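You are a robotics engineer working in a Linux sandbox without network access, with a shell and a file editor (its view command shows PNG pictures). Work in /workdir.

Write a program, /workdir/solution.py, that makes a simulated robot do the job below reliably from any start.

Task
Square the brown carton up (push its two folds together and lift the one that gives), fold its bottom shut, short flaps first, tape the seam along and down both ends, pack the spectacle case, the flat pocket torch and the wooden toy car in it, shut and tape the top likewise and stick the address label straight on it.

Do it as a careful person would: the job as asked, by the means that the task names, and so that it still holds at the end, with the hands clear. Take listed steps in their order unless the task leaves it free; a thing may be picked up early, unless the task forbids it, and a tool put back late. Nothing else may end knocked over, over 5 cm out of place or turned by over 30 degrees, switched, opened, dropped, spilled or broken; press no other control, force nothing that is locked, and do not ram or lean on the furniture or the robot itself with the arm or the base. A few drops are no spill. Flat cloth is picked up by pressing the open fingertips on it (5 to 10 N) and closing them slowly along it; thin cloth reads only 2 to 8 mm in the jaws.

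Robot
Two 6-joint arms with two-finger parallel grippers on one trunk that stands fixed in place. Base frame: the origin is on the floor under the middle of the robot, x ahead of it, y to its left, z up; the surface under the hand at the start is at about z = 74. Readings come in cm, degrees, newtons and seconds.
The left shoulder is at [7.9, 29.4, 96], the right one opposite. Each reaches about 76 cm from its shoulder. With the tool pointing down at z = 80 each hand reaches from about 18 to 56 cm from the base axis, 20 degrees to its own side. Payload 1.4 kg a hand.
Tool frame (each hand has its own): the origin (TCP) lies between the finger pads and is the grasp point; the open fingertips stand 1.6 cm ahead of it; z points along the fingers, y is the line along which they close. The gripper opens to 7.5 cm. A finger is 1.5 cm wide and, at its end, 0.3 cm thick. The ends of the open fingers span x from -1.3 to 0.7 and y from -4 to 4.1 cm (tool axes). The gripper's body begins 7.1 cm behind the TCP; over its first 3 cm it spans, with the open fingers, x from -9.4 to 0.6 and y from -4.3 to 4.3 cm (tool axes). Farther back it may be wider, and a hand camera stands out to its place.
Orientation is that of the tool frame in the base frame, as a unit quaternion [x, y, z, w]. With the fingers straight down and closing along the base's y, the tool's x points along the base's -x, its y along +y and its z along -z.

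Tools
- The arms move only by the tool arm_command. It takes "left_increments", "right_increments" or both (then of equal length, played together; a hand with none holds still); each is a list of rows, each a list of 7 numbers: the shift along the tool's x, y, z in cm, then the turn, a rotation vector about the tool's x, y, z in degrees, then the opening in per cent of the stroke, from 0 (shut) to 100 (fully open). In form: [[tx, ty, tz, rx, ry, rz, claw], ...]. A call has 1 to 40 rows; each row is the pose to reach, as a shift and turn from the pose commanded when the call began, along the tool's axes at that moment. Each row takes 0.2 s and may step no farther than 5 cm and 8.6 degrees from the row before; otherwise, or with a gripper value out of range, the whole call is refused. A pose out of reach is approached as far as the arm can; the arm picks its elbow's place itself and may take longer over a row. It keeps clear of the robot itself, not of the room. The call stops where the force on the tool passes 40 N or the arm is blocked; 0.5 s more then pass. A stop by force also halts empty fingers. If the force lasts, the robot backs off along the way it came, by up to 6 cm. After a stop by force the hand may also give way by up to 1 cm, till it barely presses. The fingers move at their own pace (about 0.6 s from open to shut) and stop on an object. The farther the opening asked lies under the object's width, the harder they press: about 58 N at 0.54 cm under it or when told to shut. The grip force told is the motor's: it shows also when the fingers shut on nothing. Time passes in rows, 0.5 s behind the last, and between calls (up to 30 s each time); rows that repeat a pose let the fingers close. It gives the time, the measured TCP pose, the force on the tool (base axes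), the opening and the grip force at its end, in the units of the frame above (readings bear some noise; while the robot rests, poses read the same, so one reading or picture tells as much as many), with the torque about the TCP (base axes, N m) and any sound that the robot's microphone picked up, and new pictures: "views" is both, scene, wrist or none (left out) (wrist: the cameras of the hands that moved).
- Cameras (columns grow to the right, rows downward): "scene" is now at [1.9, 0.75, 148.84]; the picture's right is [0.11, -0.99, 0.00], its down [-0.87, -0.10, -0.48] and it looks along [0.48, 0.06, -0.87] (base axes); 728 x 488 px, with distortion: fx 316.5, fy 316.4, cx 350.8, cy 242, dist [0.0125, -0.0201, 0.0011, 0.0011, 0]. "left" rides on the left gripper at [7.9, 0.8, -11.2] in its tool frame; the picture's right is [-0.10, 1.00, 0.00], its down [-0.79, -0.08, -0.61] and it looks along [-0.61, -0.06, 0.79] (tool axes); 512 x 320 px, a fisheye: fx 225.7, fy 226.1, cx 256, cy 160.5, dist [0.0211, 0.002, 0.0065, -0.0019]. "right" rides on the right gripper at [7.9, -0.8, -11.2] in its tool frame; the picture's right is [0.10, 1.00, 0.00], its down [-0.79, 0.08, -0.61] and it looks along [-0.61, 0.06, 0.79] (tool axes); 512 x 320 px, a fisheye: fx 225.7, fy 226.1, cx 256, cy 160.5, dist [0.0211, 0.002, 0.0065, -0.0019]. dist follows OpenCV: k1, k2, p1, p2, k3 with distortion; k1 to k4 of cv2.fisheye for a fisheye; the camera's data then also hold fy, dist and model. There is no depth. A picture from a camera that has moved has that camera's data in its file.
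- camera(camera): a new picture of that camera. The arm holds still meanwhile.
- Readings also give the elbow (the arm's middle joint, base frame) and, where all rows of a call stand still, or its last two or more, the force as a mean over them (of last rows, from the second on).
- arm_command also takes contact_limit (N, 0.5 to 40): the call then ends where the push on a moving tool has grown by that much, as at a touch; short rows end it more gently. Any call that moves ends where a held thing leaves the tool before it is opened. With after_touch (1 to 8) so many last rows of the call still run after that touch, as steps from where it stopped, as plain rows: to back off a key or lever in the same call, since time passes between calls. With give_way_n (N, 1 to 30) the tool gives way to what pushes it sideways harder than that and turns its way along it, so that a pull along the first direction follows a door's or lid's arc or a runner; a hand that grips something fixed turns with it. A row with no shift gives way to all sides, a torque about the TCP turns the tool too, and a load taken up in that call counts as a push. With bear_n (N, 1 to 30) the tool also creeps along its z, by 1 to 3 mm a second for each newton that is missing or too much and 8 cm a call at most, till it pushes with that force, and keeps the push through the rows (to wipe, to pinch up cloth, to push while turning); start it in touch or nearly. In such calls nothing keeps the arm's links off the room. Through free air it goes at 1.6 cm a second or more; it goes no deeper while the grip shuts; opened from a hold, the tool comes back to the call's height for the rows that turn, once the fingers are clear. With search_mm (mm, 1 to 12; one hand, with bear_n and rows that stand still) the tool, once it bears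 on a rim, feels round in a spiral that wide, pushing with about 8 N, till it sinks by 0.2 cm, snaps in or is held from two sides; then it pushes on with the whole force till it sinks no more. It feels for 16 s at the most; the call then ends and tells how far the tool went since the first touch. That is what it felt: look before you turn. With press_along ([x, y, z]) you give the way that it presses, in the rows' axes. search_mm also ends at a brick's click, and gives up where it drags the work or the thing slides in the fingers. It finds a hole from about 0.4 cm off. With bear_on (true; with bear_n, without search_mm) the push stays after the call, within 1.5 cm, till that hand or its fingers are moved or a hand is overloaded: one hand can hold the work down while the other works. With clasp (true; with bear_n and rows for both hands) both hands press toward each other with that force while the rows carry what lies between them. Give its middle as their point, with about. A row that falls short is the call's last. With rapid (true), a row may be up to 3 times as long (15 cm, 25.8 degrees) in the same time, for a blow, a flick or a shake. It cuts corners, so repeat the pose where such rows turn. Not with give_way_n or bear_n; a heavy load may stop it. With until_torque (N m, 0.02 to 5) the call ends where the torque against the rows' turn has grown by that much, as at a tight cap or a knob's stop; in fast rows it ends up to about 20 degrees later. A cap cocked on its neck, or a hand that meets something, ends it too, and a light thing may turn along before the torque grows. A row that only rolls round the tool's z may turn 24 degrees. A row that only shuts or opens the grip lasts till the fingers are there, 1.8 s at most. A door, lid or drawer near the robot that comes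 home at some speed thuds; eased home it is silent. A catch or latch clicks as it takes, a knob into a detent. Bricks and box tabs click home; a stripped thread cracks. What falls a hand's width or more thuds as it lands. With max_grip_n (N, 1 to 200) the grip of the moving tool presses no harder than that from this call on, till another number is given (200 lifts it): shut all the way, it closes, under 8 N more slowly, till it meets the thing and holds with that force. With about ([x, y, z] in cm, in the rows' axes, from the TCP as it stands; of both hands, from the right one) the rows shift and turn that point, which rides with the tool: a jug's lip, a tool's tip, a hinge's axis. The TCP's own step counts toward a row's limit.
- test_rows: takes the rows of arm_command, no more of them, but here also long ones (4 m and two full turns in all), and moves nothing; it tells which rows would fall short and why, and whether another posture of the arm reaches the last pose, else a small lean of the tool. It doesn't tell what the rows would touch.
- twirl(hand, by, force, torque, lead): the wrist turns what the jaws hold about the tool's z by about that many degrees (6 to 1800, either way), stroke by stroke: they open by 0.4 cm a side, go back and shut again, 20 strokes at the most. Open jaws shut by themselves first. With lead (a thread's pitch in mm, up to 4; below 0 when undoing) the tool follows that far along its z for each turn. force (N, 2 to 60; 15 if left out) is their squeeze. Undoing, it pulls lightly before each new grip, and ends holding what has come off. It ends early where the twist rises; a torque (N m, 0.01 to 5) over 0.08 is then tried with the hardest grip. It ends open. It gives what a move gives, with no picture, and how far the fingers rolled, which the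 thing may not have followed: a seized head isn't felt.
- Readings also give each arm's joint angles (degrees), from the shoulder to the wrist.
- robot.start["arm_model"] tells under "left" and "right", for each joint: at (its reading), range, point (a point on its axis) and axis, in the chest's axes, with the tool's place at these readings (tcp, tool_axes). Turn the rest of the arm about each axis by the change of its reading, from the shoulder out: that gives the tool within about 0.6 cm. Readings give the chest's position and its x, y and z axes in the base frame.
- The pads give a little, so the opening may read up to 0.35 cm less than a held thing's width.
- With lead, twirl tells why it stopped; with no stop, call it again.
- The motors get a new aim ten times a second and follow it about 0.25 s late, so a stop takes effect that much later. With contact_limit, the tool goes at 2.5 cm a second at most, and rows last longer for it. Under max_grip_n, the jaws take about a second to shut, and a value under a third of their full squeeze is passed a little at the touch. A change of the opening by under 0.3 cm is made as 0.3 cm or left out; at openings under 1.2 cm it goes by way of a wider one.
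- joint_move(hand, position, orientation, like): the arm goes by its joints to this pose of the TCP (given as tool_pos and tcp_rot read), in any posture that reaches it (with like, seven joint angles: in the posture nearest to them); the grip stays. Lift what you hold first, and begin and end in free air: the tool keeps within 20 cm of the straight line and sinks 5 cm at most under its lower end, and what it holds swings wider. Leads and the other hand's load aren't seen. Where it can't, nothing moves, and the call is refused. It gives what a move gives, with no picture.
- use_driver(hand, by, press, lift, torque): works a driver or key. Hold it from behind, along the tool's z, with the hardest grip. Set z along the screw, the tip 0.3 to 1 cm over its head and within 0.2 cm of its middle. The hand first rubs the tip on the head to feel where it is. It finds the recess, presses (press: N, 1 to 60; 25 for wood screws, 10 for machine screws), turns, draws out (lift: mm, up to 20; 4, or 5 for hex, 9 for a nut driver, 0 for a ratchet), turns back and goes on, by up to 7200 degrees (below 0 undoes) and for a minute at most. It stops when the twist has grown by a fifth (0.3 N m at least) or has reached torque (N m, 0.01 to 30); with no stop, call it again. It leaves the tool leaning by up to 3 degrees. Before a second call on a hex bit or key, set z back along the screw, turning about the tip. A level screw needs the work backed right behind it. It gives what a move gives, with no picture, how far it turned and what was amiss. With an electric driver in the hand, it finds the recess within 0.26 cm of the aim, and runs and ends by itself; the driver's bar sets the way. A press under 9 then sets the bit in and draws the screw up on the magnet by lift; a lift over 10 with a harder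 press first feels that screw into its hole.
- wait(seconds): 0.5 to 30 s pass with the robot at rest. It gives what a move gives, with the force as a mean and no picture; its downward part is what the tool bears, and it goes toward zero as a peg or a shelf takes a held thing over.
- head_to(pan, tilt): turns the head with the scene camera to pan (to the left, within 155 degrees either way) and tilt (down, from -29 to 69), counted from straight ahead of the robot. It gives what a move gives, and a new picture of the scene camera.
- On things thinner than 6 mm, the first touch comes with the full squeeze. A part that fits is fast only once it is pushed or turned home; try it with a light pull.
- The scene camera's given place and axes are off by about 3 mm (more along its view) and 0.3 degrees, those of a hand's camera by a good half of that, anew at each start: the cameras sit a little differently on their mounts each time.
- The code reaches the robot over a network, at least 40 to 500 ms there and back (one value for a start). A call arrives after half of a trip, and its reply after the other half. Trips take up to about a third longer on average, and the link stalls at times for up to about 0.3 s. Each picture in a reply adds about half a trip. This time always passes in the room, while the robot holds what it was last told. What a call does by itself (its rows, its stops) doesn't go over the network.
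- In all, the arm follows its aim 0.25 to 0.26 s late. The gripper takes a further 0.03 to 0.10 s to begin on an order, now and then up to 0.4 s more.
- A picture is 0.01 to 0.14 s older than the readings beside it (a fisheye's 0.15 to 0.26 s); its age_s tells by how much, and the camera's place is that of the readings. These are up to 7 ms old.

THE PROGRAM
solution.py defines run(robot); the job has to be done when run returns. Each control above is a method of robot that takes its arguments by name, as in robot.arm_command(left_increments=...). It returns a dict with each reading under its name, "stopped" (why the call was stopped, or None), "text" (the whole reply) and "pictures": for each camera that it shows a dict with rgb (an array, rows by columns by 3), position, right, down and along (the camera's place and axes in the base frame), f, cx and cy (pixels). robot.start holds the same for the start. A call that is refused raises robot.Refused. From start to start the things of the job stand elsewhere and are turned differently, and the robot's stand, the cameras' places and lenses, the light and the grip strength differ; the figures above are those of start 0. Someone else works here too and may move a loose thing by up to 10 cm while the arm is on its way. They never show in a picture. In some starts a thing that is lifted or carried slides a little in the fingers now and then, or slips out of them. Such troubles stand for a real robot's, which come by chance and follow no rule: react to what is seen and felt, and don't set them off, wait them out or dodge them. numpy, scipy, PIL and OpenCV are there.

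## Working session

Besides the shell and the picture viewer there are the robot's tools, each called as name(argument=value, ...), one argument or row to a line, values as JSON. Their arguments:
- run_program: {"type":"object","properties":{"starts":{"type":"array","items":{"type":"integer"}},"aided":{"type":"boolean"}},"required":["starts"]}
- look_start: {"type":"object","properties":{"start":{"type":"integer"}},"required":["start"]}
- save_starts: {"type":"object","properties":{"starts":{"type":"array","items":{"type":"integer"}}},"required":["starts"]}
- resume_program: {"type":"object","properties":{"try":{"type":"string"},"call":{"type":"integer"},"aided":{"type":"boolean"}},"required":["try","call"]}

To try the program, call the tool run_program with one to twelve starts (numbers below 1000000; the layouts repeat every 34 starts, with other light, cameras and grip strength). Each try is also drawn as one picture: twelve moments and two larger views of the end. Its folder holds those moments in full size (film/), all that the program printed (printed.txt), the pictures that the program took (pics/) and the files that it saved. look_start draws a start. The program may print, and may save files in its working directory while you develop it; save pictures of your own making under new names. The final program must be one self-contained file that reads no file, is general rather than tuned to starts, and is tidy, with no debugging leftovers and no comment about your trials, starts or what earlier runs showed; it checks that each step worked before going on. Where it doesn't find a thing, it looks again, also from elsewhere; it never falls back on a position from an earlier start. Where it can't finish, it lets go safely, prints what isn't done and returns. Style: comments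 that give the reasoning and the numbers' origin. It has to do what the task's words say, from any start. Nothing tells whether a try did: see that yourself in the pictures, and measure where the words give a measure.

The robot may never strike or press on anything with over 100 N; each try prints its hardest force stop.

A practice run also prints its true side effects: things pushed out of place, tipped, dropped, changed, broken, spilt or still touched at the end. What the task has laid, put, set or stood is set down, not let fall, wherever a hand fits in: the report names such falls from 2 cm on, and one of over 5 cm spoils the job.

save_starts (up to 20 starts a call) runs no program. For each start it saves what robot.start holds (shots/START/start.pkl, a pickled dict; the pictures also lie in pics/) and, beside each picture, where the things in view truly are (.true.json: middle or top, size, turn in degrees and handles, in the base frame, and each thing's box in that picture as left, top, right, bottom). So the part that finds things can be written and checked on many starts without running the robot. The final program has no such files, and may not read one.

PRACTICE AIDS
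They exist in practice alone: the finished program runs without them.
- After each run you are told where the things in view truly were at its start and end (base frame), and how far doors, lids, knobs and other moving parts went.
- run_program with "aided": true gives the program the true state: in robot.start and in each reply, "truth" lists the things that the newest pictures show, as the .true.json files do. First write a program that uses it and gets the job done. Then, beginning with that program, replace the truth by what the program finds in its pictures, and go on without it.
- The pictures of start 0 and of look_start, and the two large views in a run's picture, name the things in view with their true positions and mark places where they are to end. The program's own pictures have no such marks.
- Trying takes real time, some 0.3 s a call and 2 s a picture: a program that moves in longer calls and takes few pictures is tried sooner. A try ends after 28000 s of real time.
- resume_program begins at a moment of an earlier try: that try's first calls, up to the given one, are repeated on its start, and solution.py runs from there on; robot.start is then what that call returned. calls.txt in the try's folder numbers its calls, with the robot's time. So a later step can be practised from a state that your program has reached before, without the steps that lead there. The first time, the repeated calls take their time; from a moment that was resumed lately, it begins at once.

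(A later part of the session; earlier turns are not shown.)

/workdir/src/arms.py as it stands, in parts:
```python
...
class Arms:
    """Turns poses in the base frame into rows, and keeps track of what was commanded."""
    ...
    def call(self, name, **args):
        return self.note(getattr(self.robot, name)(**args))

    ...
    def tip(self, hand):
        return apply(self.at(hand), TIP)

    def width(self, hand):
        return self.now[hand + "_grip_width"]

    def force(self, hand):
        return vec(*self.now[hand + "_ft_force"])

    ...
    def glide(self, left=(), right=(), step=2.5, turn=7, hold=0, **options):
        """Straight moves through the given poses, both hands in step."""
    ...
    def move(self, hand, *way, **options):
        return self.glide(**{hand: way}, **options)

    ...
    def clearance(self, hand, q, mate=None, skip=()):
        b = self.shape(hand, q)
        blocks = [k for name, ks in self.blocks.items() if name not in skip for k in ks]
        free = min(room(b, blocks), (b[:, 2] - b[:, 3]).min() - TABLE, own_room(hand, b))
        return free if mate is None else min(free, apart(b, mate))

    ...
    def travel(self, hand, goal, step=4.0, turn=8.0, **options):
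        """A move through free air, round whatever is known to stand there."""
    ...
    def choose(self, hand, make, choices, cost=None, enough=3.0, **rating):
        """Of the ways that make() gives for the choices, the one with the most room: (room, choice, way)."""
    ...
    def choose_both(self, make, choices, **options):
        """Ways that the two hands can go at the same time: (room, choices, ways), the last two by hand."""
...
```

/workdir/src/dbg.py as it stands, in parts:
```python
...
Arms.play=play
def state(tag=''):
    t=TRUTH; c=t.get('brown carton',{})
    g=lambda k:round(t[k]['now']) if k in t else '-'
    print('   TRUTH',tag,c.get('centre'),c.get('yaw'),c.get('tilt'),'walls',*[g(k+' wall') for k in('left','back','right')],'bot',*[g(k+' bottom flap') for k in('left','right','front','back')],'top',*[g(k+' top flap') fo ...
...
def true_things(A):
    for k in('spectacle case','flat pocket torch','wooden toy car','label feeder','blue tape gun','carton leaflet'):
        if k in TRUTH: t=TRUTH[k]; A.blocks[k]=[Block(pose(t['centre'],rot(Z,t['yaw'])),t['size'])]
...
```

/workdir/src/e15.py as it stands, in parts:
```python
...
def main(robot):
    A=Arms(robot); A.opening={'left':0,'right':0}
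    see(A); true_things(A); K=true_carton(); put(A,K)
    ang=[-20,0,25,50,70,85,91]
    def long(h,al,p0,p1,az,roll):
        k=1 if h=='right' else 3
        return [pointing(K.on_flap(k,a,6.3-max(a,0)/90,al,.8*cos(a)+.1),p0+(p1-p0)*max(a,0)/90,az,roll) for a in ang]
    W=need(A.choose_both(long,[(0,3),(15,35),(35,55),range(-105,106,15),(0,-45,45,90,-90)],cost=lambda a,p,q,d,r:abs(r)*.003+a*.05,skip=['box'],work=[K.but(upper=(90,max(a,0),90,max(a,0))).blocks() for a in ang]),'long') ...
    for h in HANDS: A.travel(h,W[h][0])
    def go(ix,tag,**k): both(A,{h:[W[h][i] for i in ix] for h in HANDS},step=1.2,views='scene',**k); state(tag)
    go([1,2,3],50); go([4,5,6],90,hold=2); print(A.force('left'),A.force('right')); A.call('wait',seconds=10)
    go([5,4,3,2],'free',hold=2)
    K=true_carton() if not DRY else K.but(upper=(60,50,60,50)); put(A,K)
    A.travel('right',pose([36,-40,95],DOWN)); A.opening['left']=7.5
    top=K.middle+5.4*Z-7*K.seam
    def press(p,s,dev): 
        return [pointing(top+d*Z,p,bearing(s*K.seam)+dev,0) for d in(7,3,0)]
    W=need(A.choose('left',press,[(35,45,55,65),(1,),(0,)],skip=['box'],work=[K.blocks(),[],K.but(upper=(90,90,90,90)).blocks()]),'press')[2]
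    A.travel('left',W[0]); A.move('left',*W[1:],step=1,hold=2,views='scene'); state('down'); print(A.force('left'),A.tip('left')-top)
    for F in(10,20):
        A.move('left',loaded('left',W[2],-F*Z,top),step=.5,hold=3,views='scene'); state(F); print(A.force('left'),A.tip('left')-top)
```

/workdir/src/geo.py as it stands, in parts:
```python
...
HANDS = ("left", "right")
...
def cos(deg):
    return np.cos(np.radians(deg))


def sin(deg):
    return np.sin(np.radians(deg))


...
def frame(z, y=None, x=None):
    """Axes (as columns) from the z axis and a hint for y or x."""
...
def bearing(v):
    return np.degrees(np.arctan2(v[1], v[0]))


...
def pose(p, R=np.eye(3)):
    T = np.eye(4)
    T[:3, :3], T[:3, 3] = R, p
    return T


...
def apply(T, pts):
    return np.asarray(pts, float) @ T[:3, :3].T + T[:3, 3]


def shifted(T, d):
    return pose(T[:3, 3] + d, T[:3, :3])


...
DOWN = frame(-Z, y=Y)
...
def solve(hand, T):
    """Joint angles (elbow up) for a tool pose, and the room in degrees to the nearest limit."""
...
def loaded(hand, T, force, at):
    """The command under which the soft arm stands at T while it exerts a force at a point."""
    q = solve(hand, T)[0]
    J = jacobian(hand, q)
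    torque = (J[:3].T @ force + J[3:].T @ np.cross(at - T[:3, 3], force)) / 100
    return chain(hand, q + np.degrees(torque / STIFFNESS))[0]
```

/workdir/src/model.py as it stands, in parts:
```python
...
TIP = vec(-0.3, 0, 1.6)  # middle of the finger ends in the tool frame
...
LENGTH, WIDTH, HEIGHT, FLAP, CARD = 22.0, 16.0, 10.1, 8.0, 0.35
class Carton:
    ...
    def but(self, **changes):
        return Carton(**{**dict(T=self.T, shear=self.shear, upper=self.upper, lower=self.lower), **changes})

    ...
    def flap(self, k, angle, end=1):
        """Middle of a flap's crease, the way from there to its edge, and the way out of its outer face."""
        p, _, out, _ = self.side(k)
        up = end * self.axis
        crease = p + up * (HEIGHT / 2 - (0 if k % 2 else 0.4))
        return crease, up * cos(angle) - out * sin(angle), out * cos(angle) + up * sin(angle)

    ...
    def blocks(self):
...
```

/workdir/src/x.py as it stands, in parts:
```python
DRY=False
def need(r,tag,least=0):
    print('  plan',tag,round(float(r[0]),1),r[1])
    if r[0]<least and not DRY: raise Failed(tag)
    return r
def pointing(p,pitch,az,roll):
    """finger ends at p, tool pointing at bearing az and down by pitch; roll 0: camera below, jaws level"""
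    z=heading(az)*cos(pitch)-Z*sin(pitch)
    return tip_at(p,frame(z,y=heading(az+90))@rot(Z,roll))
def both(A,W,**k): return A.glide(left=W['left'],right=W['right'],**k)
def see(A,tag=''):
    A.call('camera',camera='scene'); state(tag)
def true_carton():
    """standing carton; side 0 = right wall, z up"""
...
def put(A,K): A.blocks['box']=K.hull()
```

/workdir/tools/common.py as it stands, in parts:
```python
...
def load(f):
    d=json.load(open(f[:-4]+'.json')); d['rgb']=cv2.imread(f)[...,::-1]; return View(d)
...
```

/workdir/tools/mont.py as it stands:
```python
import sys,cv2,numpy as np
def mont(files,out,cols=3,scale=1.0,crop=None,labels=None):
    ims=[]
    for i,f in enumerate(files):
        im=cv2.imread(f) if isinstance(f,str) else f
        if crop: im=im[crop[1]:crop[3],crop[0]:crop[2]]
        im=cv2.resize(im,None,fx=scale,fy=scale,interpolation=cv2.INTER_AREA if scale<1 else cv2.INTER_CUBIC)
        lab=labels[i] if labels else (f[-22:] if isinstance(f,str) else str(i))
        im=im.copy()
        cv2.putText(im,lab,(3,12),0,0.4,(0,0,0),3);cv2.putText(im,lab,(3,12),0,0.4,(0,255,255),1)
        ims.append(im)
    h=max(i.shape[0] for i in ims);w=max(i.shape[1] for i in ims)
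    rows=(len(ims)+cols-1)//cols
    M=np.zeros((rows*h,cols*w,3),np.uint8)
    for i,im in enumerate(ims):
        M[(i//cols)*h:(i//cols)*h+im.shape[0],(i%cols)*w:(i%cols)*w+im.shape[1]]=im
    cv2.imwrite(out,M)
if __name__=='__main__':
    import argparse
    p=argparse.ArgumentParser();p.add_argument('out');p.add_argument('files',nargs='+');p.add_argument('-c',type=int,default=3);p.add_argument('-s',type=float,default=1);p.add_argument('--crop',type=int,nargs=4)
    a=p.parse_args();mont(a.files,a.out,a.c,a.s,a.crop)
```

```bash
cd /workdir; ./show 150 40; tail -1 $(./last)/calls.txt
```

```text
   TRUTH  [34.4, -1.7, 87.1] -106.0 90 walls 92 88 92 bot 82 88 -2 -13 top -1 0 - 1
  plan short 2.9 {'left': (15, 80, 15, 0), 'right': (15, 80, 0, 0)}
   TRUTH 165 [34.4, -1.7, 87.1] -106.0 90 walls 92 88 92 bot 143 162 -2 -13 top -1 0 - 1
[-3.  -1.8  1.6] [-1.1  2.   0.9]
   TRUTH free [34.4, -1.7, 87.1] -106.0 90 walls 92 88 92 bot 84 93 -2 -13 top -1 0 1 -
[ 1.7 -1.2  0.7] [1.5 0.4 0. ]
   TRUTH 180 [34.5, -1.8, 87.1] -106.0 90 walls 92 88 92 bot 155 167 -2 -13 top -1 0 - 1
[-3.9 -2.1  0.8] [-0.6  4.1  2.8]
   TRUTH free [34.4, -1.8, 87.1] -105.0 90 walls 91 89 91 bot 88 96 -2 -13 top -1 0 0 -
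[ 2.4 -2.   0.1] [-0.1 -0.4 -0.5]
   TRUTH 180 [34.4, -2.0, 87.1] -104.0 90 walls 91 89 91 bot 157 168 -2 -13 top -1 0 - 1
[-2.2 -1.8  1. ] [-1.1  3.4  1.6]
   TRUTH free [34.4, -2.0, 87.1] -104.0 90 walls 91 89 91 bot 96 102 -2 -13 top -1 0 0 -
[ 1.4 -0.7  0.3] [ 0.6 -0.7  0.1]
89 206.4 s arm_command
```

```bash
cd /workdir; python3 - <<'E'
s=open('src/e15.py').read()
s=s.replace("go([5,4,3,2],'free',hold=2)","go([5,4,3,2,1],'free',hold=2)")
open('src/e15.py','w').write(s)
E
./build e15; ./py tools/dry.py 026 | head -3
```

```text
  plan long 2.5 {'left': (0, 15, 35, -75, 0), 'right': (0, 35, 35, 75, 45)}
[ 1.4 -0.7  0.3] [ 0.6 -0.7  0.1]
  plan press 2.5 (35, 1, 0)
```

resume_program(
  try="026_start0",
  call=89,
  aided=true,
)

```text
start 0: the program ran to its end; ended at 243 s after 12 calls; force stops 0; side effects: lost carton left bottom is still touched; lost carton back bottom is still touched; lost carton front bottom is still touched; picture: runs/027_start0/film.png
truly, at the start (base frame, cm): brown carton middle [37.0, -12.0, 74.2], turned -90.0 degrees; spectacle case middle [32.8, 26.2, 75.7], turned -44.0 degrees; brown carton inside top [32.5, -12.0, 82.3], turned -90.0 degrees; flat pocket torch middle [51.1, 25.9, 75.5], turned 157.0 degrees; wooden toy car middle [27.4, 6.9, 75.9], turned -165.0 degrees; address label middle [56.5, 13.0, 81.5], turned -90.0 degrees; brown carton left bottom flap middle [28.3, -9.0, 74.8], turned to 0.0 degrees (shut 90.0, open 0.0); brown carton front bottom flap middle [27.9, -12.0, 74.2], turned to 0.0 degrees (shut 90.0, open 0.0); brown carton left wall middle [37.0, -9.0, 74.8], turned to 2.0 degrees (shut 90.0, open 0.0); brown carton back bottom flap middle [27.9, -28.0, 75.1], turned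 to 0.0 degrees (shut 90.0, open 0.0); label feeder middle [59.1, 13.0, 77.7], turned -90.0 degrees; brown carton left top flap middle [45.7, -9.0, 74.8], turned to 0.0 degrees (shut 90.0, open 0.0); brown carton back wall middle [37.0, -28.0, 75.1], turned to 178.0 degrees (shut 90.0, open 0.0); brown carton front top flap middle [46.1, -12.0, 74.2], turned to 0.0 degrees (shut 90.0, open 0.0); brown carton back top flap middle [46.1, -28.0, 75.1], turned to 0.0 degrees (shut 90.0, open 0.0)
truly, at the end (base frame, cm): brown carton middle [23.9, 0.9, 87.1], turned -113.0 degrees; spectacle case middle [32.8, 26.2, 75.7], turned -44.0 degrees; brown carton inside top [31.4, -2.3, 91.6], turned -113.0 degrees; flat pocket torch middle [51.1, 25.9, 75.5], turned 157.0 degrees; wooden toy car middle [22.6, 7.8, 75.9], turned -127.0 degrees; address label middle [56.5, 13.0, 81.5], turned -90.0 degrees; brown carton left bottom flap middle [34.0, 4.1, 91.0], turned to 102.2 degrees (shut 90.0, open 0.0); brown carton left wall middle [35.7, 7.7, 87.1], turned to 88.2 degrees (shut 90.0, open 0.0); brown carton back bottom flap middle [39.3, -6.2, 96.2], turned to -8.3 degrees (shut 90.0, open 0.0); brown carton back wall middle [38.7, -6.0, 87.1], turned to 91.8 degrees (shut 90.0, open 0.0); brown carton front bottom flap middle [27.6, -0.7, 92.2], turned to 90.7 degrees (shut 90.0, open 0.0); brown carton left top flap middle [35.7, 7.8, 78.4], turned to -1.1 degrees (shut 90.0, open 0.0); brown carton right bottom flap middle [28.6, -9.2, 91.0], turned to 102.0 degrees (shut 90.0, open 0.0); brown carton back top flap middle [38.6, -5.9, 78.0], turned to 2.7 degrees (shut 90.0, open 0.0); brown carton front top flap middle [24.1, 0.8, 78.0], turned to 3.6 degrees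 (shut 90.0, open 0.0); brown carton right wall middle [26.9, -12.9, 87.1], turned to 88.2 degrees (shut 90.0, open 0.0)
truly, parts that move: brown carton left bottom flap turns from 90 (shut) to 0 (open) degrees: 0 at the start, 0 to 157.1 on the way, 102.2 at the end; brown carton front bottom flap turns from 90 (shut) to 0 (open) degrees: 0 at the start, -1.5 to 90.7 on the way, 90.7 at the end; brown carton left wall turns from 90 (shut) to 0 (open) degrees: 2 at the start, 2 to 92.3 on the way, 88.2 at the end; brown carton back bottom flap turns from 90 (shut) to 0 (open) degrees: 0 at the start, -13.4 to 33.8 on the way, -8.3 at the end; brown carton left top flap turns from 90 (shut) to 0 (open) degrees: 0 at the start, -1.2 to 0 on the way, -1.1 at the end; brown carton back wall turns from 90 (shut) to 0 (open) degrees: 178 at the start, 87.7 to 178 on the way, 91.8 at the end; brown carton front top flap turns from 90 (shut) to 0 (open) degrees: 0 at the start, -1.8 to 7.3 on the way, 3.6 at the end; brown carton back top flap turns from 90 (shut) to 0 (open) degrees: 0 at the start, -1.9 to 3.2 on the way, 2.7 at the end
```

```bash
cd /workdir; ./show 150 40; tail -1 $(./last)/calls.txt;  ./py tools/mont.py view/m.png $(ls $(./last)/pics/*scene.png | tail -6) -c 3 -s 1 --crop 180 60 600 380
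```

```text
   TRUTH  [34.4, -2.0, 87.1] -104.0 90 walls 91 89 91 bot 96 102 -2 -13 top -1 0 0 -
  plan long 2.5 {'left': (0, 15, 35, -75, 0), 'right': (0, 35, 35, 75, 45)}
   TRUTH 50 [35.0, -2.7, 87.1] -106.0 90 walls 92 88 92 bot 96 102 28 34 top - 0 -2 3
   TRUTH 90 [29.2, -1.2, 87.1] -104.0 90 walls 90 90 90 bot 96 102 70 23 top -1 0 7 -2
[-1.5  0.4  2.5] [ 1.4 -0.9  3.8]
   TRUTH free [26.7, -0.3, 86.8] -106.0 80 walls 89 91 89 bot 96 102 37 23 top -1 0 6 -1
  plan press 3.0 (35, 1, 0)
   TRUTH down [23.6, 1.1, 87.1] -113.0 90 walls 88 92 88 bot 95 102 80 -8 top -1 - 5 0
[ 0.2  3.6 14.6] [ 0.97 -1.06  2.03]
   TRUTH 10 [23.8, 1.1, 87.1] -113.0 90 walls 88 92 88 bot 95 102 85 -12 top -1 - 3 2
[-0.7  2.1 17.6] [ 1.19 -1.1   1.35]
   TRUTH 20 [23.9, 0.9, 87.1] -113.0 90 walls 88 92 88 bot 102 102 91 -8 top -1 - 4 3
[-0.4  1.1 22.6] [ 1.07 -0.79  0.34]
101 242.8 s arm_command
```

View /workdir/view/m.png

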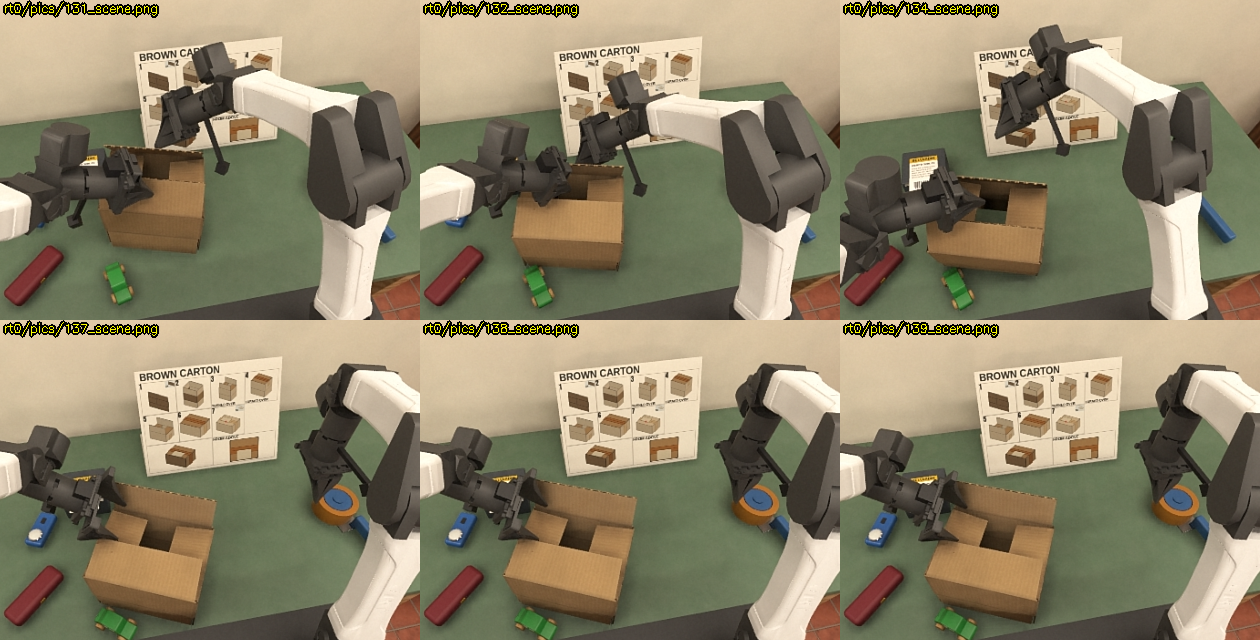

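```bash
cd /workdir; cat > tools/lag.py <<'E'
from common import *
L=pickle.load(open(glob.glob(f'runs/{sys.argv[1]}*/log.pkl')[0],'rb'))
for l in L[int(sys.argv[2]) if len(sys.argv)>2 else 0:int(sys.argv[3]) if len(sys.argv)>3 else None]:
    if 'left_tool_pos' not in l: continue
    s=f"{l['t']}"
    for h in HANDS:
        T=pose(l[h+'_tool_pos'],Rot.from_quat(l[h+'_tcp_rot']).as_matrix())
        if h+'_cmd' in l: s+=f" {h[0]} tip {apply(T,TIP).round(1)} F{np.round(l[h+'_ft_force'])} e{(apply(T,TIP)-apply(l[h+'_cmd'],TIP)).round(1)}"
    print(s,[(t['name'][13:15],t['now']) for t in l.get('truth') or [] if 'bottom' in t['name']])
E
./py tools/lag.py 027 3 8;  ./py tools/lag.py 023 7 12; ./py tools/lag.py 026 1 7
```

```text
213.5 r tip [53.5 -6.4 97.9] F[-2.  0.  0.] e[0.2 0.2 0.3] [('ba', -13.3), ('fr', -1.4), ('le', 95.8), ('ri', 102.5)]
215.6 l tip [36.6 -3.4 97.3] F[-8.  6.  5.] e[-1.7 -0.5  0.7] r tip [48.8 -5.  97.8] F[ 6. -4.  6.] e[ 2.4 -0.2  1.2] [('fr', 27.8), ('ba', 33.8), ('ri', 102.4), ('le', 95.7)]
217.7 l tip [40.  -3.6 93.4] F[-2.  0.  2.] e[ 0.3 -0.3  0.9] r tip [45.8 -4.1 93.4] F[ 1. -1.  4.] e[0.8 0.3 0.9] [('ba', 23.3), ('le', 95.6), ('fr', 70.0), ('ri', 102.3)]
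228.3 [('ba', 23.3), ('le', 95.6), ('fr', 69.9), ('ri', 102.3)]
231.4 l tip [33.6 -1.8 99.1] F[ 2. -0.  2.] e[ 0.3 -0.1  0.6] r tip [51.6 -5.9 98.7] F[-3. -1.  1.] e[0.2 0.1 0.3] [('ba', 23.2), ('fr', 37.3), ('le', 95.6), ('ri', 102.2)]
124.3 r tip [ 38.9 -16.7  97.9] F[ 2. -1.  0.] e[0.  0.2 0.1] [('le', -0.0), ('ri', -0.7), ('ba', -13.4), ('fr', 0.3)]
126.7 l tip [45.2  3.2 96.4] F[-1.  5.  2.] e[0.6 0.5 0.1] r tip [ 39.6 -10.5  96.2] F[-2. -7.  4.] e[-0.3 -0.7 -0.1] [('ri', 46.4), ('le', 46.6), ('ba', -13.4), ('fr', -1.6)]
128.5 l tip [44.6  0.3 93.2] F[-1.  1.  3.] e[ 0.2 -0.5  0.8] r tip [40.3 -7.5 93.3] F[-0. -1.  4.] e[0.1 0.5 0.9] [('ri', 96.4), ('le', 89.9), ('ba', -13.4), ('fr', -1.5)]
129.7 l tip [44.6  0.3 91.5] F[-0.  0.  2.] e[ 0.3 -0.6  0.8] r tip [40.4 -7.2 91.6] F[-1.  0.  2.] e[0.2 0.8 0.9] [('ri', 111.7), ('le', 103.4), ('ba', -13.4), ('fr', -1.5)]
132.2 l tip [44.5  2.6 96.3] F[ 2. -1.  1.] e[-0.1 -0.   0. ] r tip [40.  -9.8 96.2] F[-1. -0.  1.] e[ 0.1 -0.  -0.1] [('ri', 57.0), ('le', 58.4), ('ba', -13.4), ('fr', -1.5)]
182.0 l tip [45.   4.  89.2] F[-3. -2.  2.] e[-0.  -1.3  0.6] r tip [ 40.1 -11.2  88.8] F[-1.  2.  1.] e[0.4 1.7 0.3] [('ri', 162.2), ('le', 142.9), ('ba', -13.4), ('fr', -1.5)]
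184.6 l tip [43.7  1.1 94. ] F[ 2. -1.  1.] e[-0.1  0.   0. ] r tip [40.7 -8.4 93.9] F[2. 0. 0.] e[-0.1  0.1 -0.1] [('ri', 93.2), ('le', 83.6), ('fr', -1.5), ('ba', -13.4)]
187.2 l tip [45.2  4.7 88.7] F[-4. -2.  1.] e[ 0.1 -1.5  0.4] r tip [ 40.  -11.5  88.5] F[-1.  4.  3.] e[0.6 2.2 0.3] [('ri', 166.9), ('le', 155.3), ('ba', -13.4), ('fr', -1.5)]
190.0 l tip [43.8  1.1 93.9] F[ 2. -2.  0.] e[-0.  -0.  -0.1] r tip [40.6 -8.5 93.8] F[-0. -0. -0.] e[-0.2  0.1 -0.2] [('ri', 96.0), ('le', 87.7), ('fr', -1.5), ('ba', -13.4)]
192.7 l tip [45.2  4.7 88.6] F[-2. -2.  1.] e[ 0.  -1.5  0.4] r tip [ 40.  -11.7  88.4] F[-1.  3.  2.] e[0.6 2.  0.2] [('ri', 167.6), ('le', 157.0), ('ba', -13.4), ('fr', -1.5)]
```

```bash
cd /workdir
cat src/x.py - > src/e16.py <<'E'
def main(robot):
    A=Arms(robot); A.opening={'left':4,'right':4}
    see(A); true_things(A); K=true_carton(); put(A,K)
    side={'left':3,'right':1}
    def at(h,a,p,flip,back=0):
        k=side[h]; crease,edge,face=K.flap(k,a); e=K.seam*(1 if h=='right' else -1)
        z=-e*cos(p)-edge*sin(p)
        return pose(crease+5.5*edge+CARD/2*face+8.7*e-back*z,frame(z,y=flip*face))
    plan=[(0,5),(0,0),(20,0),(40,0),(60,0),(78,0),(50,0),(50,5)]
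    W=need(A.choose_both(lambda h,*c:[at(h,a,*c,b) for a,b in plan],[(0,10,20,30,45),(1,-1)],cost=lambda p,f:abs(p-15)*.01,skip=['box'],opening=0,work=[[b for i,b in enumerate(K.but(upper=(90,a,90,a)).blocks()) if i not in(4,10)] for a,_ in plan]),'pinch')[2]
    for h in HANDS: A.travel(h,W[h][0])
    def go(ix,tag,**k): both(A,{h:[W[h][i] for i in ix] for h in HANDS},step=1.2,turn=4,views='scene',**k); state(tag); print(A.force('left'),A.force('right'),A.now['left_wrist_torque'],A.now['right_wrist_torque'])
    go([1],'in'); A.opening={'left':0,'right':0}; go([1],'shut',hold=3)
    go([2],20); go([3],40); go([4,5],78); A.call('wait',seconds=10); go([6],50)
    A.opening={'left':3,'right':3}; go([6],'open',hold=2); go([7],'free')
    K=true_carton() if not DRY else K.but(upper=(60,50,60,50)); put(A,K)
    A.travel('right',pose([36,-40,95],DOWN)); A.opening['left']=7.5
    top=K.middle+5.4*Z-7*K.seam
    def press(p,s,dev): 
        return [pointing(top+d*Z,p,bearing(s*K.seam)+dev,0) for d in(7,3,0)]
    W=need(A.choose('left',press,[(35,45,55,65),(1,),(0,)],cost=lambda p,s,d:abs(p-50)*.02,skip=['box'],work=[K.blocks(),[],K.but(upper=(90,90,90,90)).blocks()]),'press')[2]
    A.travel('left',W[0]); A.move('left',*W[1:],step=1,hold=2,views='scene'); state('down'); print(A.force('left'),A.tip('left')-top)
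    for F in(10,20):
        A.move('left',loaded('left',W[2],-F*Z,top),step=.5,hold=3,views='scene'); state(F); print(A.force('left'),A.tip('left')-top)
E
./build e16; time ./py tools/dry.py 026 | grep -v '^\['
```

```text
  plan pinch -7.2 {'left': (10, 1), 'right': (20, -1)}
  !! margin left -2.6 [ -3.  42.   3.  91. -75. -43.]
  !! margin left -6.4 [-11.  49.  -4.  94. -78. -81.]
  !! margin left -35.9 [-12.  63. -16. 124. -78. -88.]
  !! margin left -32.9 [-12.  62. -15. 121. -78. -87.]
  !! margin left -14.8 [-12.  53.  -8. 103. -78. -82.]
  !! margin left -29.2 [ -4.  58. -16. 117. -72. -70.]
  plan press 2.2 (35, 1, 0)
  !! margin left -22.3 [ -4.  58. -17. 110. -72. -70.]
real	0m0.743s
user	0m0.776s
sys	0m0.088s
```

```bash
cd /workdir; sed -i "s/side={'left':3,'right':1}/side={'left':1,'right':3}/" src/e16.py; ./build e16; time ./py tools/dry.py 026 | grep -v '^\['
```

```text
  plan pinch -3.4 {'left': (30, -1), 'right': (10, 1)}
  !! margin left -16.1 [ -8.  73. -76. 104. -59. -78.]
  !! margin left -14.1 [ -9.  73. -76. 102. -60. -80.]
  !! margin left -5.9 [-13.  75. -76.  94. -60. -87.]
  plan press 2.2 (35, 1, 0)
real	0m0.699s
user	0m0.859s
sys	0m0.032s
```

```bash
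cd /workdir; cat src/x.py - > src/e16.py <<'E'
def main(robot):
    A=Arms(robot); A.opening={'left':4,'right':4}
    see(A); true_things(A); K=true_carton(); put(A,K)
    A.travel('left',pose([36,25,98],DOWN))
    h='right'
    for k in(1,3):
        def at(a,p,flip,back=0):
            crease,edge,face=K.flap(k,a); e=K.seam*(1 if h=='right' else -1)
            z=-e*cos(p)-edge*sin(p)
            return pose(crease+5.5*edge+CARD/2*face+8.7*e-back*z,frame(z,y=flip*face))
        a0=K.upper[k]
        plan=[(a0,5),(a0,0),(20,0),(40,0),(60,0),(78,0),(45,0),(45,5)]
        def flaps(a): u=list(K.upper); u[k]=a; return [b for i,b in enumerate(K.but(upper=u).blocks()) if i!=3*k+1]
        W=need(A.choose(h,lambda *c:[at(a,*c,b) for a,b in plan],[(0,10,20,30,45),(1,-1)],cost=lambda p,f:abs(p-15)*.01,skip=['box'],opening=0,work=[flaps(a) for a,_ in plan]),'pinch',-.5)[2]
        A.opening[h]=4; A.travel(h,W[0])
        def go(ix,tag,**k): A.move(h,*[W[i] for i in ix],step=1.2,turn=4,views='scene',**k); state(tag); print(A.force(h),A.now[h+'_wrist_torque'],A.width(h))
        go([1],'in'); A.opening[h]=0; go([1],'shut',hold=3)
        go([2],20); go([3],40); go([4,5],78); A.call('wait',seconds=10); go([6],45)
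        A.opening[h]=3; go([6],'open',hold=2); go([7],'free')
        K=true_carton() if not DRY else K.but(upper=(90,50,90,50 if k==3 else 0)); put(A,K)
    A.travel('right',pose([36,-40,95],DOWN)); A.opening['left']=7.5
    top=K.middle+5.4*Z-7*K.seam
    def press(p,s,dev): 
        return [pointing(top+d*Z,p,bearing(s*K.seam)+dev,0) for d in(7,3,0)]
    W=need(A.choose('left',press,[(35,45,55,65),(1,),(0,)],cost=lambda p,s,d:abs(p-50)*.02,skip=['box'],work=[K.blocks(),[],K.but(upper=(90,90,90,90)).blocks()]),'press')[2]
    A.travel('left',W[0]); A.move('left',*W[1:],step=1,hold=2,views='scene'); state('down'); print(A.force('left'),A.tip('left')-top)
    for F in(10,20):
        A.move('left',loaded('left',W[2],-F*Z,top),step=.5,hold=3,views='scene'); state(F); print(A.force('left'),A.tip('left')-top)
E
./build e16; time ./py tools/dry.py 026 | grep -v '^\['
```

```text
  plan pinch 0.3 (10, -1)
  plan pinch 0.9 (10, 1)
  plan press 2.2 (35, 1, 0)
real	0m0.725s
user	0m0.889s
sys	0m0.040s
```

resume_program(
  try="026_start0",
  call=89,
  aided=true,
)

```text
start 0: the program ran to its end; ended at 238 s after 12 calls; force stops 0; side effects: none; picture: runs/028_start0/film.png
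truly, at the start (base frame, cm): brown carton middle [37.0, -12.0, 74.2], turned -90.0 degrees; spectacle case middle [32.8, 26.2, 75.7], turned -44.0 degrees; brown carton inside top [32.5, -12.0, 82.3], turned -90.0 degrees; flat pocket torch middle [51.1, 25.9, 75.5], turned 157.0 degrees; wooden toy car middle [27.4, 6.9, 75.9], turned -165.0 degrees; address label middle [56.5, 13.0, 81.5], turned -90.0 degrees; brown carton left bottom flap middle [28.3, -9.0, 74.8], turned to 0.0 degrees (shut 90.0, open 0.0); brown carton front bottom flap middle [27.9, -12.0, 74.2], turned to 0.0 degrees (shut 90.0, open 0.0); brown carton left wall middle [37.0, -9.0, 74.8], turned to 2.0 degrees (shut 90.0, open 0.0); brown carton back bottom flap middle [27.9, -28.0, 75.1], turned to 0.0 degrees (shut 90.0, open 0.0); label feeder middle [59.1, 13.0, 77.7], turned -90.0 degrees; brown carton left top flap middle [45.7, -9.0, 74.8], turned to 0.0 degrees (shut 90.0, open 0.0); brown carton back wall middle [37.0, -28.0, 75.1], turned to 178.0 degrees (shut 90.0, open 0.0); brown carton front top flap middle [46.1, -12.0, 74.2], turned to 0.0 degrees (shut 90.0, open 0.0); brown carton back top flap middle [46.1, -28.0, 75.1], turned to 0.0 degrees (shut 90.0, open 0.0)
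truly, at the end (base frame, cm): brown carton middle [35.1, -2.2, 87.1], turned -90.0 degrees; spectacle case middle [32.8, 26.2, 75.7], turned -44.0 degrees; brown carton inside top [43.2, -2.2, 91.6], turned -90.0 degrees; flat pocket torch middle [51.1, 25.9, 75.5], turned 157.0 degrees; wooden toy car middle [27.4, 6.9, 75.9], turned -165.0 degrees; address label middle [56.5, 13.0, 81.5], turned -90.0 degrees; brown carton right wall middle [43.3, -13.7, 87.1], turned to 87.6 degrees (shut 90.0, open 0.0); brown carton right bottom flap middle [43.4, -9.7, 91.0], turned to 102.3 degrees (shut 90.0, open 0.0); brown carton right top flap middle [43.3, -13.7, 78.4], turned to 0.0 degrees (shut 90.0, open 0.0); brown carton back bottom flap middle [52.5, -2.8, 96.1], turned to -14.8 degrees (shut 90.0, open 0.0); brown carton front bottom flap middle [35.0, -2.2, 96.3], turned to -1.4 degrees (shut 90.0, open 0.0); brown carton back wall middle [51.4, -2.8, 87.1], turned to 92.4 degrees (shut 90.0, open 0.0); brown carton left wall middle [43.2, 8.7, 87.1], turned to 87.6 degrees (shut 90.0, open 0.0); brown carton left bottom flap middle [43.0, 4.7, 91.4], turned to 95.7 degrees (shut 90.0, open 0.0); brown carton back top flap middle [51.3, -2.8, 78.0], turned to 1.4 degrees (shut 90.0, open 0.0); brown carton front top flap middle [35.1, -2.2, 78.0], turned to 0.4 degrees (shut 90.0, open 0.0)
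truly, parts that move: brown carton left bottom flap turns from 90 (shut) to 0 (open) degrees: 0 at the start, 0 to 95.8 on the way, 95.7 at the end; brown carton front bottom flap turns from 90 (shut) to 0 (open) degrees: 0 at the start, -1.5 to 0 on the way, -1.4 at the end; brown carton left wall turns from 90 (shut) to 0 (open) degrees: 2 at the start, 2 to 90.6 on the way, 87.6 at the end; brown carton back bottom flap turns from 90 (shut) to 0 (open) degrees: 0 at the start, -14.8 to 0 on the way, -14.8 at the end; brown carton left top flap turns from 90 (shut) to 0 (open) degrees: 0 at the start, -1.2 to 0 on the way, -1.2 at the end; brown carton back wall turns from 90 (shut) to 0 (open) degrees: 178 at the start, 89.4 to 178 on the way, 92.4 at the end; brown carton front top flap turns from 90 (shut) to 0 (open) degrees: 0 at the start, 0 to 0.5 on the way, 0.4 at the end; brown carton back top flap turns from 90 (shut) to 0 (open) degrees: 0 at the start, 0 to 1.5 on the way, 1.4 at the end
```

```bash
cd /workdir; ./show 150 50; tail -1 $(./last)/calls.txt
```

```text
   TRUTH  [34.4, -2.0, 87.1] -104.0 90 walls 91 89 91 bot 96 102 -2 -13 top -1 0 0 -
  plan pinch 0.3 (10, -1)
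   TRUTH in [35.0, -2.5, 87.1] -90.0 90 walls 88 92 88 bot 96 102 -1 -15 top -1 0 - 1
[ 0.3 -1.2  0.6] [0.03, 0.01, 0.0] 4.0
   TRUTH shut [34.9, -2.3, 87.1] -90.0 90 walls 88 92 88 bot 96 102 -1 -15 top -1 0 - 1
[ 0.8 -1.3 -0.3] [0.02, 0.0, -0.01] 0.0
   TRUTH 20 [34.9, -2.3, 87.1] -90.0 90 walls 88 92 88 bot 96 102 -1 -15 top - 0 0 1
[2.3 0.9 0.2] [0.01, 0.03, 0.0] 0.0
   TRUTH 40 [34.9, -2.3, 87.1] -90.0 90 walls 88 92 88 bot 96 102 -1 -15 top - 0 0 1
[ 3.1  0.2 -1.1] [0.02, 0.07, 0.01] 0.0
   TRUTH 78 [35.0, -2.3, 87.1] -90.0 90 walls 88 92 88 bot 96 102 -1 -15 top - 0 0 1
[-1.  -1.   1.7] [0.0, 0.03, -0.02] 0.0
   TRUTH 45 [35.1, -2.2, 87.1] -90.0 90 walls 88 92 88 bot 96 102 -1 -15 top - 0 0 1
[-0.5  0.7  0.9] [-0.01, 0.0, -0.05] 0.0
   TRUTH open [35.1, -2.2, 87.1] -90.0 90 walls 88 92 88 bot 96 102 -1 -15 top - 0 0 1
[ 0.6  0.4 -1.1] [0.03, 0.0, -0.02] 3.01
   TRUTH free [35.1, -2.2, 87.1] -90.0 90 walls 88 92 88 bot 96 102 -1 -15 top - 0 0 1
[ 1.9  0.4 -1.4] [0.01, 0.0, -0.01] 3.01
  plan pinch -3.3 (10, -1)
Traceback (most recent call last):
  File "solution.py", line 618, in run
    try: main(robot)
         ~~~~^^^^^^^
  File "solution.py", line 658, in main
    W=need(A.choose(h,lambda *c:[at(a,*c,b) for a,b in plan],[(0,10,20,30,45),(1,-1)],cost=lambda p,f:abs(p-15)*.01,skip=['box'],opening=0,work=[flaps
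      ~~~~^^^^^^^^^^^^^^^^^^^^^^^^^^^^^^^^^^^^^^^^^^^^^^^^^^^^^^^^^^^^^^^^^^^^^^^^^^^^^^^^^^^^^^^^^^^^^^^^^^^^^^^^^^^^^^^^^^^^^^^^^^^^^^^^^^^^^^^^^^^^
  File "solution.py", line 624, in need
    if r[0]<least and not DRY: raise Failed(tag)
                               ^^^^^^^^^^^^^^^^^
<run_path>.Failed: pinch
101 238.0 s arm_command
```

```bash
cd /workdir; ./py tools/mont.py view/m.png $(ls $(./last)/pics/*scene.png | tail -9 | head -4) -c 2 -s 1.6 --crop 260 90 600 330; ./py tools/lag.py 028 1 6
```

```text
210.4 l tip [36.6 25.  96.4] F[ 2. -0.  0.] e[ 0.3  0.  -0. ] [('ri', 102.5), ('fr', -1.5), ('ba', -13.4), ('le', 95.8)]
211.8 r tip [ 48.9 -17.7  98.4] F[-2.  2. -1.] e[0.1 0.1 0.1] [('ri', 102.4), ('ba', -14.8), ('fr', -1.4), ('le', 95.7)]
213.4 r tip [ 49.8 -13.   97.6] F[ 0. -1.  1.] e[-0.   0.   0.2] [('ri', 102.4), ('ba', -14.8), ('fr', -1.4), ('le', 95.7)]
215.2 r tip [ 49.8 -12.9  97.6] F[ 1. -1. -0.] e[-0.   0.   0.2] [('ri', 102.3), ('ba', -14.8), ('fr', -1.4), ('le', 95.7)]
```

View /workdir/view/m.png

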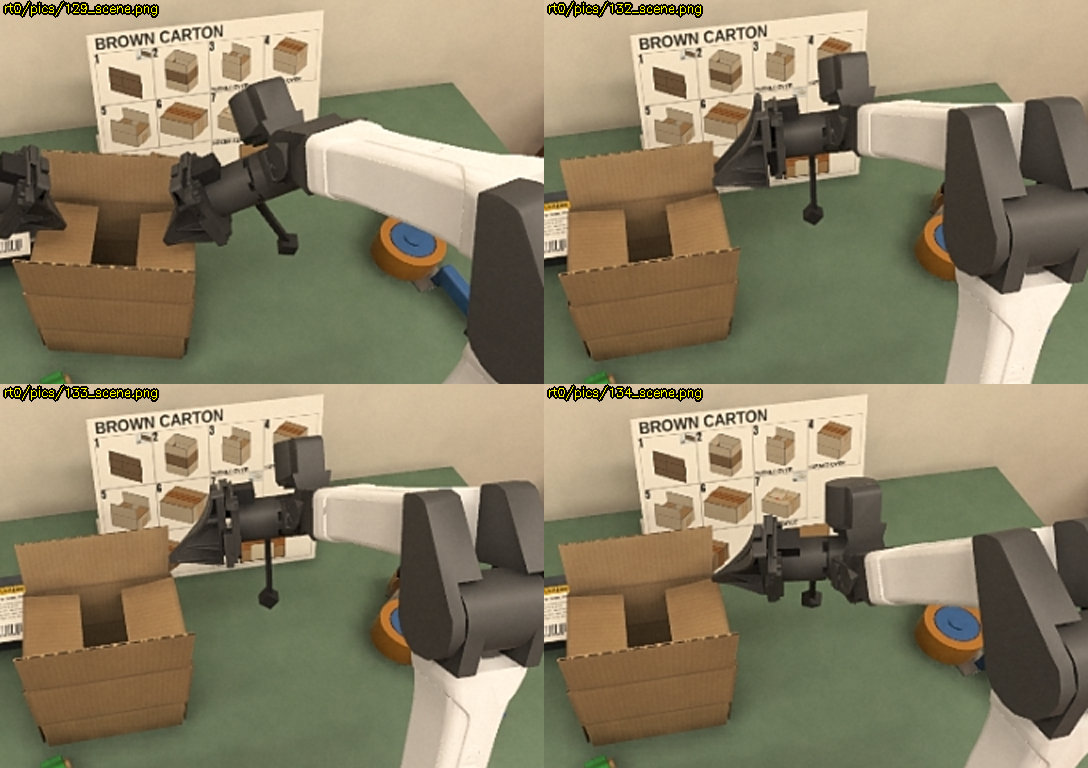

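```bash
cd /workdir; python3 - <<'E'
s=open('src/e16.py').read()
s=s.replace("    A.travel('left',pose([36,25,98],DOWN))\n","    A.opening={'left':0,'right':0}; A.glide(left=[shifted(A.aim['left'],-7*K.seam+2*Z)],right=[shifted(A.aim['right'],7*K.seam+2*Z)])\n    A.travel('left',pose([36,25,98],DOWN))\n")
open('src/e16.py','w').write(s)
d=open('src/dbg.py').read()
d=d.replace("def state(tag=''):","""_route=Arms.route
def route(s,hand,goal):
    c=[s.clearance(hand,solve(hand,T)[0]) for T in(s.aim[hand],goal)]
    if min(c)<.3: print('  !! tight travel',hand,np.round(c,1))
    return _route(s,hand,goal)
Arms.route=route
def state(tag=''):""")
open('src/dbg.py','w').write(d)
E
./build e16; ./py tools/dry.py 026 | grep -v '^\['
```

```text
  !! tight travel left [-0.2  9.2]
  plan pinch 0.3 (10, -1)
  !! tight travel right [-0.4 -1.3]
  plan pinch 0.9 (10, 1)
  plan press 2.2 (35, 1, 0)
```

resume_program(
  try="026_start0",
  call=89,
  aided=true,
)

```text
start 0: the program ran to its end; ended at 281 s after 28 calls; force stops 0; side effects: lost carton back bottom is still touched; lost carton front bottom is still touched; picture: runs/029_start0/film.png
truly, at the start (base frame, cm): brown carton middle [37.0, -12.0, 74.2], turned -90.0 degrees; spectacle case middle [32.8, 26.2, 75.7], turned -44.0 degrees; brown carton inside top [32.5, -12.0, 82.3], turned -90.0 degrees; flat pocket torch middle [51.1, 25.9, 75.5], turned 157.0 degrees; wooden toy car middle [27.4, 6.9, 75.9], turned -165.0 degrees; address label middle [56.5, 13.0, 81.5], turned -90.0 degrees; brown carton left bottom flap middle [28.3, -9.0, 74.8], turned to 0.0 degrees (shut 90.0, open 0.0); brown carton front bottom flap middle [27.9, -12.0, 74.2], turned to 0.0 degrees (shut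 90.0, open 0.0); brown carton left wall middle [37.0, -9.0, 74.8], turned to 2.0 degrees (shut 90.0, open 0.0); brown carton back bottom flap middle [27.9, -28.0, 75.1], turned to 0.0 degrees (shut 90.0, open 0.0); label feeder middle [59.1, 13.0, 77.7], turned -90.0 degrees; brown carton left top flap middle [45.7, -9.0, 74.8], turned to 0.0 degrees (shut 90.0, open 0.0); brown carton back wall middle [37.0, -28.0, 75.1], turned to 178.0 degrees (shut 90.0, open 0.0); brown carton front top flap middle [46.1, -12.0, 74.2], turned to 0.0 degrees (shut 90.0, open 0.0); brown carton back top flap middle [46.1, -28.0, 75.1], turned to 0.0 degrees (shut 90.0, open 0.0)
truly, at the end (base frame, cm): brown carton middle [36.3, -1.5, 87.1], turned -104.0 degrees; spectacle case middle [32.8, 26.2, 75.7], turned -44.0 degrees; brown carton inside top [44.2, -3.4, 91.6], turned -104.0 degrees; flat pocket torch middle [51.1, 25.9, 75.5], turned 157.0 degrees; wooden toy car middle [27.4, 6.9, 75.9], turned -165.0 degrees; address label middle [56.5, 13.0, 81.5], turned -90.0 degrees; brown carton left bottom flap middle [45.8, 3.3, 91.4], turned to 95.5 degrees (shut 90.0, open 0.0); brown carton left wall middle [46.9, 7.2, 87.1], turned to 88.4 degrees (shut 90.0, open 0.0); brown carton back bottom flap middle [48.2, -4.8, 92.6], turned to 84.5 degrees (shut 90.0, open 0.0); brown carton front bottom flap middle [40.3, -2.5, 92.2], turned to 90.5 degrees (shut 90.0, open 0.0); brown carton back wall middle [52.1, -5.8, 87.1], turned to 91.6 degrees (shut 90.0, open 0.0); brown carton right bottom flap middle [42.6, -10.7, 91.0], turned to 102.3 degrees (shut 90.0, open 0.0); brown carton left top flap middle [46.9, 7.3, 78.4], turned to -1.1 degrees (shut 90.0, open 0.0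); brown carton back top flap middle [52.2, -5.8, 78.0], turned to -1.2 degrees (shut 90.0, open 0.0); brown carton front top flap middle [36.6, -1.6, 78.0], turned to 3.6 degrees (shut 90.0, open 0.0); brown carton right wall middle [41.6, -14.5, 87.1], turned to 88.4 degrees (shut 90.0, open 0.0)
truly, parts that move: brown carton left bottom flap turns from 90 (shut) to 0 (open) degrees: 0 at the start, 0 to 95.8 on the way, 95.5 at the end; brown carton front bottom flap turns from 90 (shut) to 0 (open) degrees: 0 at the start, -1.5 to 90.5 on the way, 90.5 at the end; brown carton left wall turns from 90 (shut) to 0 (open) degrees: 2 at the start, 2 to 90.6 on the way, 88.4 at the end; brown carton back bottom flap turns from 90 (shut) to 0 (open) degrees: 0 at the start, -18.3 to 84.5 on the way, 84.5 at the end; brown carton left top flap turns from 90 (shut) to 0 (open) degrees: 0 at the start, -1.2 to 0 on the way, -1.1 at the end; brown carton back wall turns from 90 (shut) to 0 (open) degrees: 178 at the start, 89.4 to 178 on the way, 91.6 at the end; brown carton front top flap turns from 90 (shut) to 0 (open) degrees: 0 at the start, 0 to 3.6 on the way, 3.6 at the end; brown carton back top flap turns from 90 (shut) to 0 (open) degrees: 0 at the start, -1.2 to 12.6 on the way, -1.2 at the end
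```

```bash
cd /workdir; ./show 150 50; tail -1 $(./last)/calls.txt
```

```text
   TRUTH  [34.4, -2.0, 87.1] -104.0 90 walls 91 89 91 bot 96 102 -2 -13 top -1 0 0 -
  !! tight travel left [-0.2  9.2]
  plan pinch 0.3 (10, -1)
  !! tight travel right [-0.4 -1.3]
   TRUTH in [34.4, -2.0, 87.1] -104.0 90 walls 91 89 91 bot 96 102 -2 -13 top - 0 0 1
[-1.8 -0.3  0.6] [0.02, -0.01, 0.02] 4.0
   TRUTH shut [34.9, -1.3, 87.7] -105.0 92 walls 88 92 88 bot 96 102 -1 -18 top - 0 0 1
[-1.2  1.  -0.2] [0.08, -0.07, 0.02] 0.25
   TRUTH 20 [34.6, -1.3, 87.2] -104.0 90 walls 88 92 88 bot 96 102 -1 13 top - 0 0 2
[-0.1 -2.2  7.2] [-0.67, 0.42, -0.04] 0.25
   TRUTH 40 [34.8, -1.3, 87.2] -104.0 90 walls 88 92 88 bot 96 102 -1 35 top - 0 0 4
[-0.8 -1.   7. ] [-0.39, 0.33, 0.01] 0.25
   TRUTH 78 [35.2, -1.4, 87.1] -104.0 90 walls 88 92 88 bot 96 102 -1 75 top - 0 1 6
[-2.6 -0.8  7.9] [-0.38, 0.49, -0.06] 0.25
   TRUTH 45 [35.0, -1.2, 87.2] -104.0 90 walls 88 92 88 bot 96 102 -1 43 top - 0 1 3
[-0.7  1.1  2.3] [0.2, -0.19, 0.0] 0.25
   TRUTH open [34.9, -1.1, 87.1] -104.0 90 walls 88 92 88 bot 96 102 -1 43 top - 0 1 2
[ 0.  -0.3  0.6] [-0.03, -0.07, 0.0] 2.94
   TRUTH free [34.9, -1.1, 87.1] -104.0 90 walls 88 92 88 bot 96 102 -1 43 top - 0 1 2
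[ 1.8  0.5 -0.7] [-0.01, 0.03, -0.01] 2.94
  plan pinch 0.7 (0, 1)
  !! tight travel right [ 0.6 -0. ]
   TRUTH in [34.9, -1.1, 87.1] -104.0 90 walls 88 92 88 bot 96 102 -1 43 top - 0 1 2
[-0.9 -0.4 -0.3] [0.01, -0.03, 0.04] 3.97
   TRUTH shut [35.5, -1.4, 87.2] -104.0 90 walls 88 92 88 bot 96 102 5 43 top - 0 1 1
[-0.9 -0.1  0.3] [0.04, -0.07, 0.06] 0.25
   TRUTH 20 [36.8, -1.2, 88.2] -105.0 93 walls 88 92 88 bot 96 102 19 43 top -1 0 1 3
[-0.1  0.4  2. ] [-0.26, -0.33, -0.03] 0.25
   TRUTH 40 [37.1, -1.3, 88.3] -105.0 94 walls 88 92 88 bot 96 102 39 43 top -1 0 1 4
[-1.5  0.3  3.6] [-0.28, -0.24, -0.02] 0.25
   TRUTH 78 [38.9, -1.6, 88.2] -106.0 94 walls 88 92 88 bot 96 106 70 43 top - 0 1 12
[-0.8 -2.5  9. ] [-1.02, -0.68, -0.19] 0.25
   TRUTH 45 [37.1, -1.5, 87.9] -105.0 93 walls 89 91 89 bot 96 102 49 43 top -1 0 1 2
[ 0.1 -0.9 -2.1] [0.08, -0.12, 0.04] 0.25
   TRUTH open [36.7, -1.6, 87.1] -104.0 90 walls 88 92 88 bot 96 102 40 43 top -1 0 1 2
[-0.2 -0.4  1.4] [0.0, -0.03, 0.03] 2.94
   TRUTH free [36.7, -1.6, 87.1] -104.0 90 walls 88 92 88 bot 96 102 40 43 top -1 0 1 2
[ 0.8  0.7 -0.6] [0.01, -0.04, -0.03] 2.94
  !! tight travel right [ 0.3 11.1]
  plan press 0.9 (35, 1, 0)
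   TRUTH down [36.8, -1.6, 87.1] -104.0 90 walls 88 92 88 bot 96 102 84 72 top -1 - 0 2
[ 0.9  0.3 10.7] [ 0.05 -1.28  2.  ]
   TRUTH 10 [36.7, -1.6, 87.1] -104.0 90 walls 88 92 88 bot 96 102 90 80 top -1 - 1 2
[-1.6  0.2 17. ] [ 0.08 -0.9   1.15]
   TRUTH 20 [36.3, -1.5, 87.1] -104.0 90 walls 88 92 88 bot 96 102 90 84 top -1 - 4 -1
[ 0.3 -0.7 25.4] [-0.42 -0.68  0.59]
117 281.2 s arm_command
```

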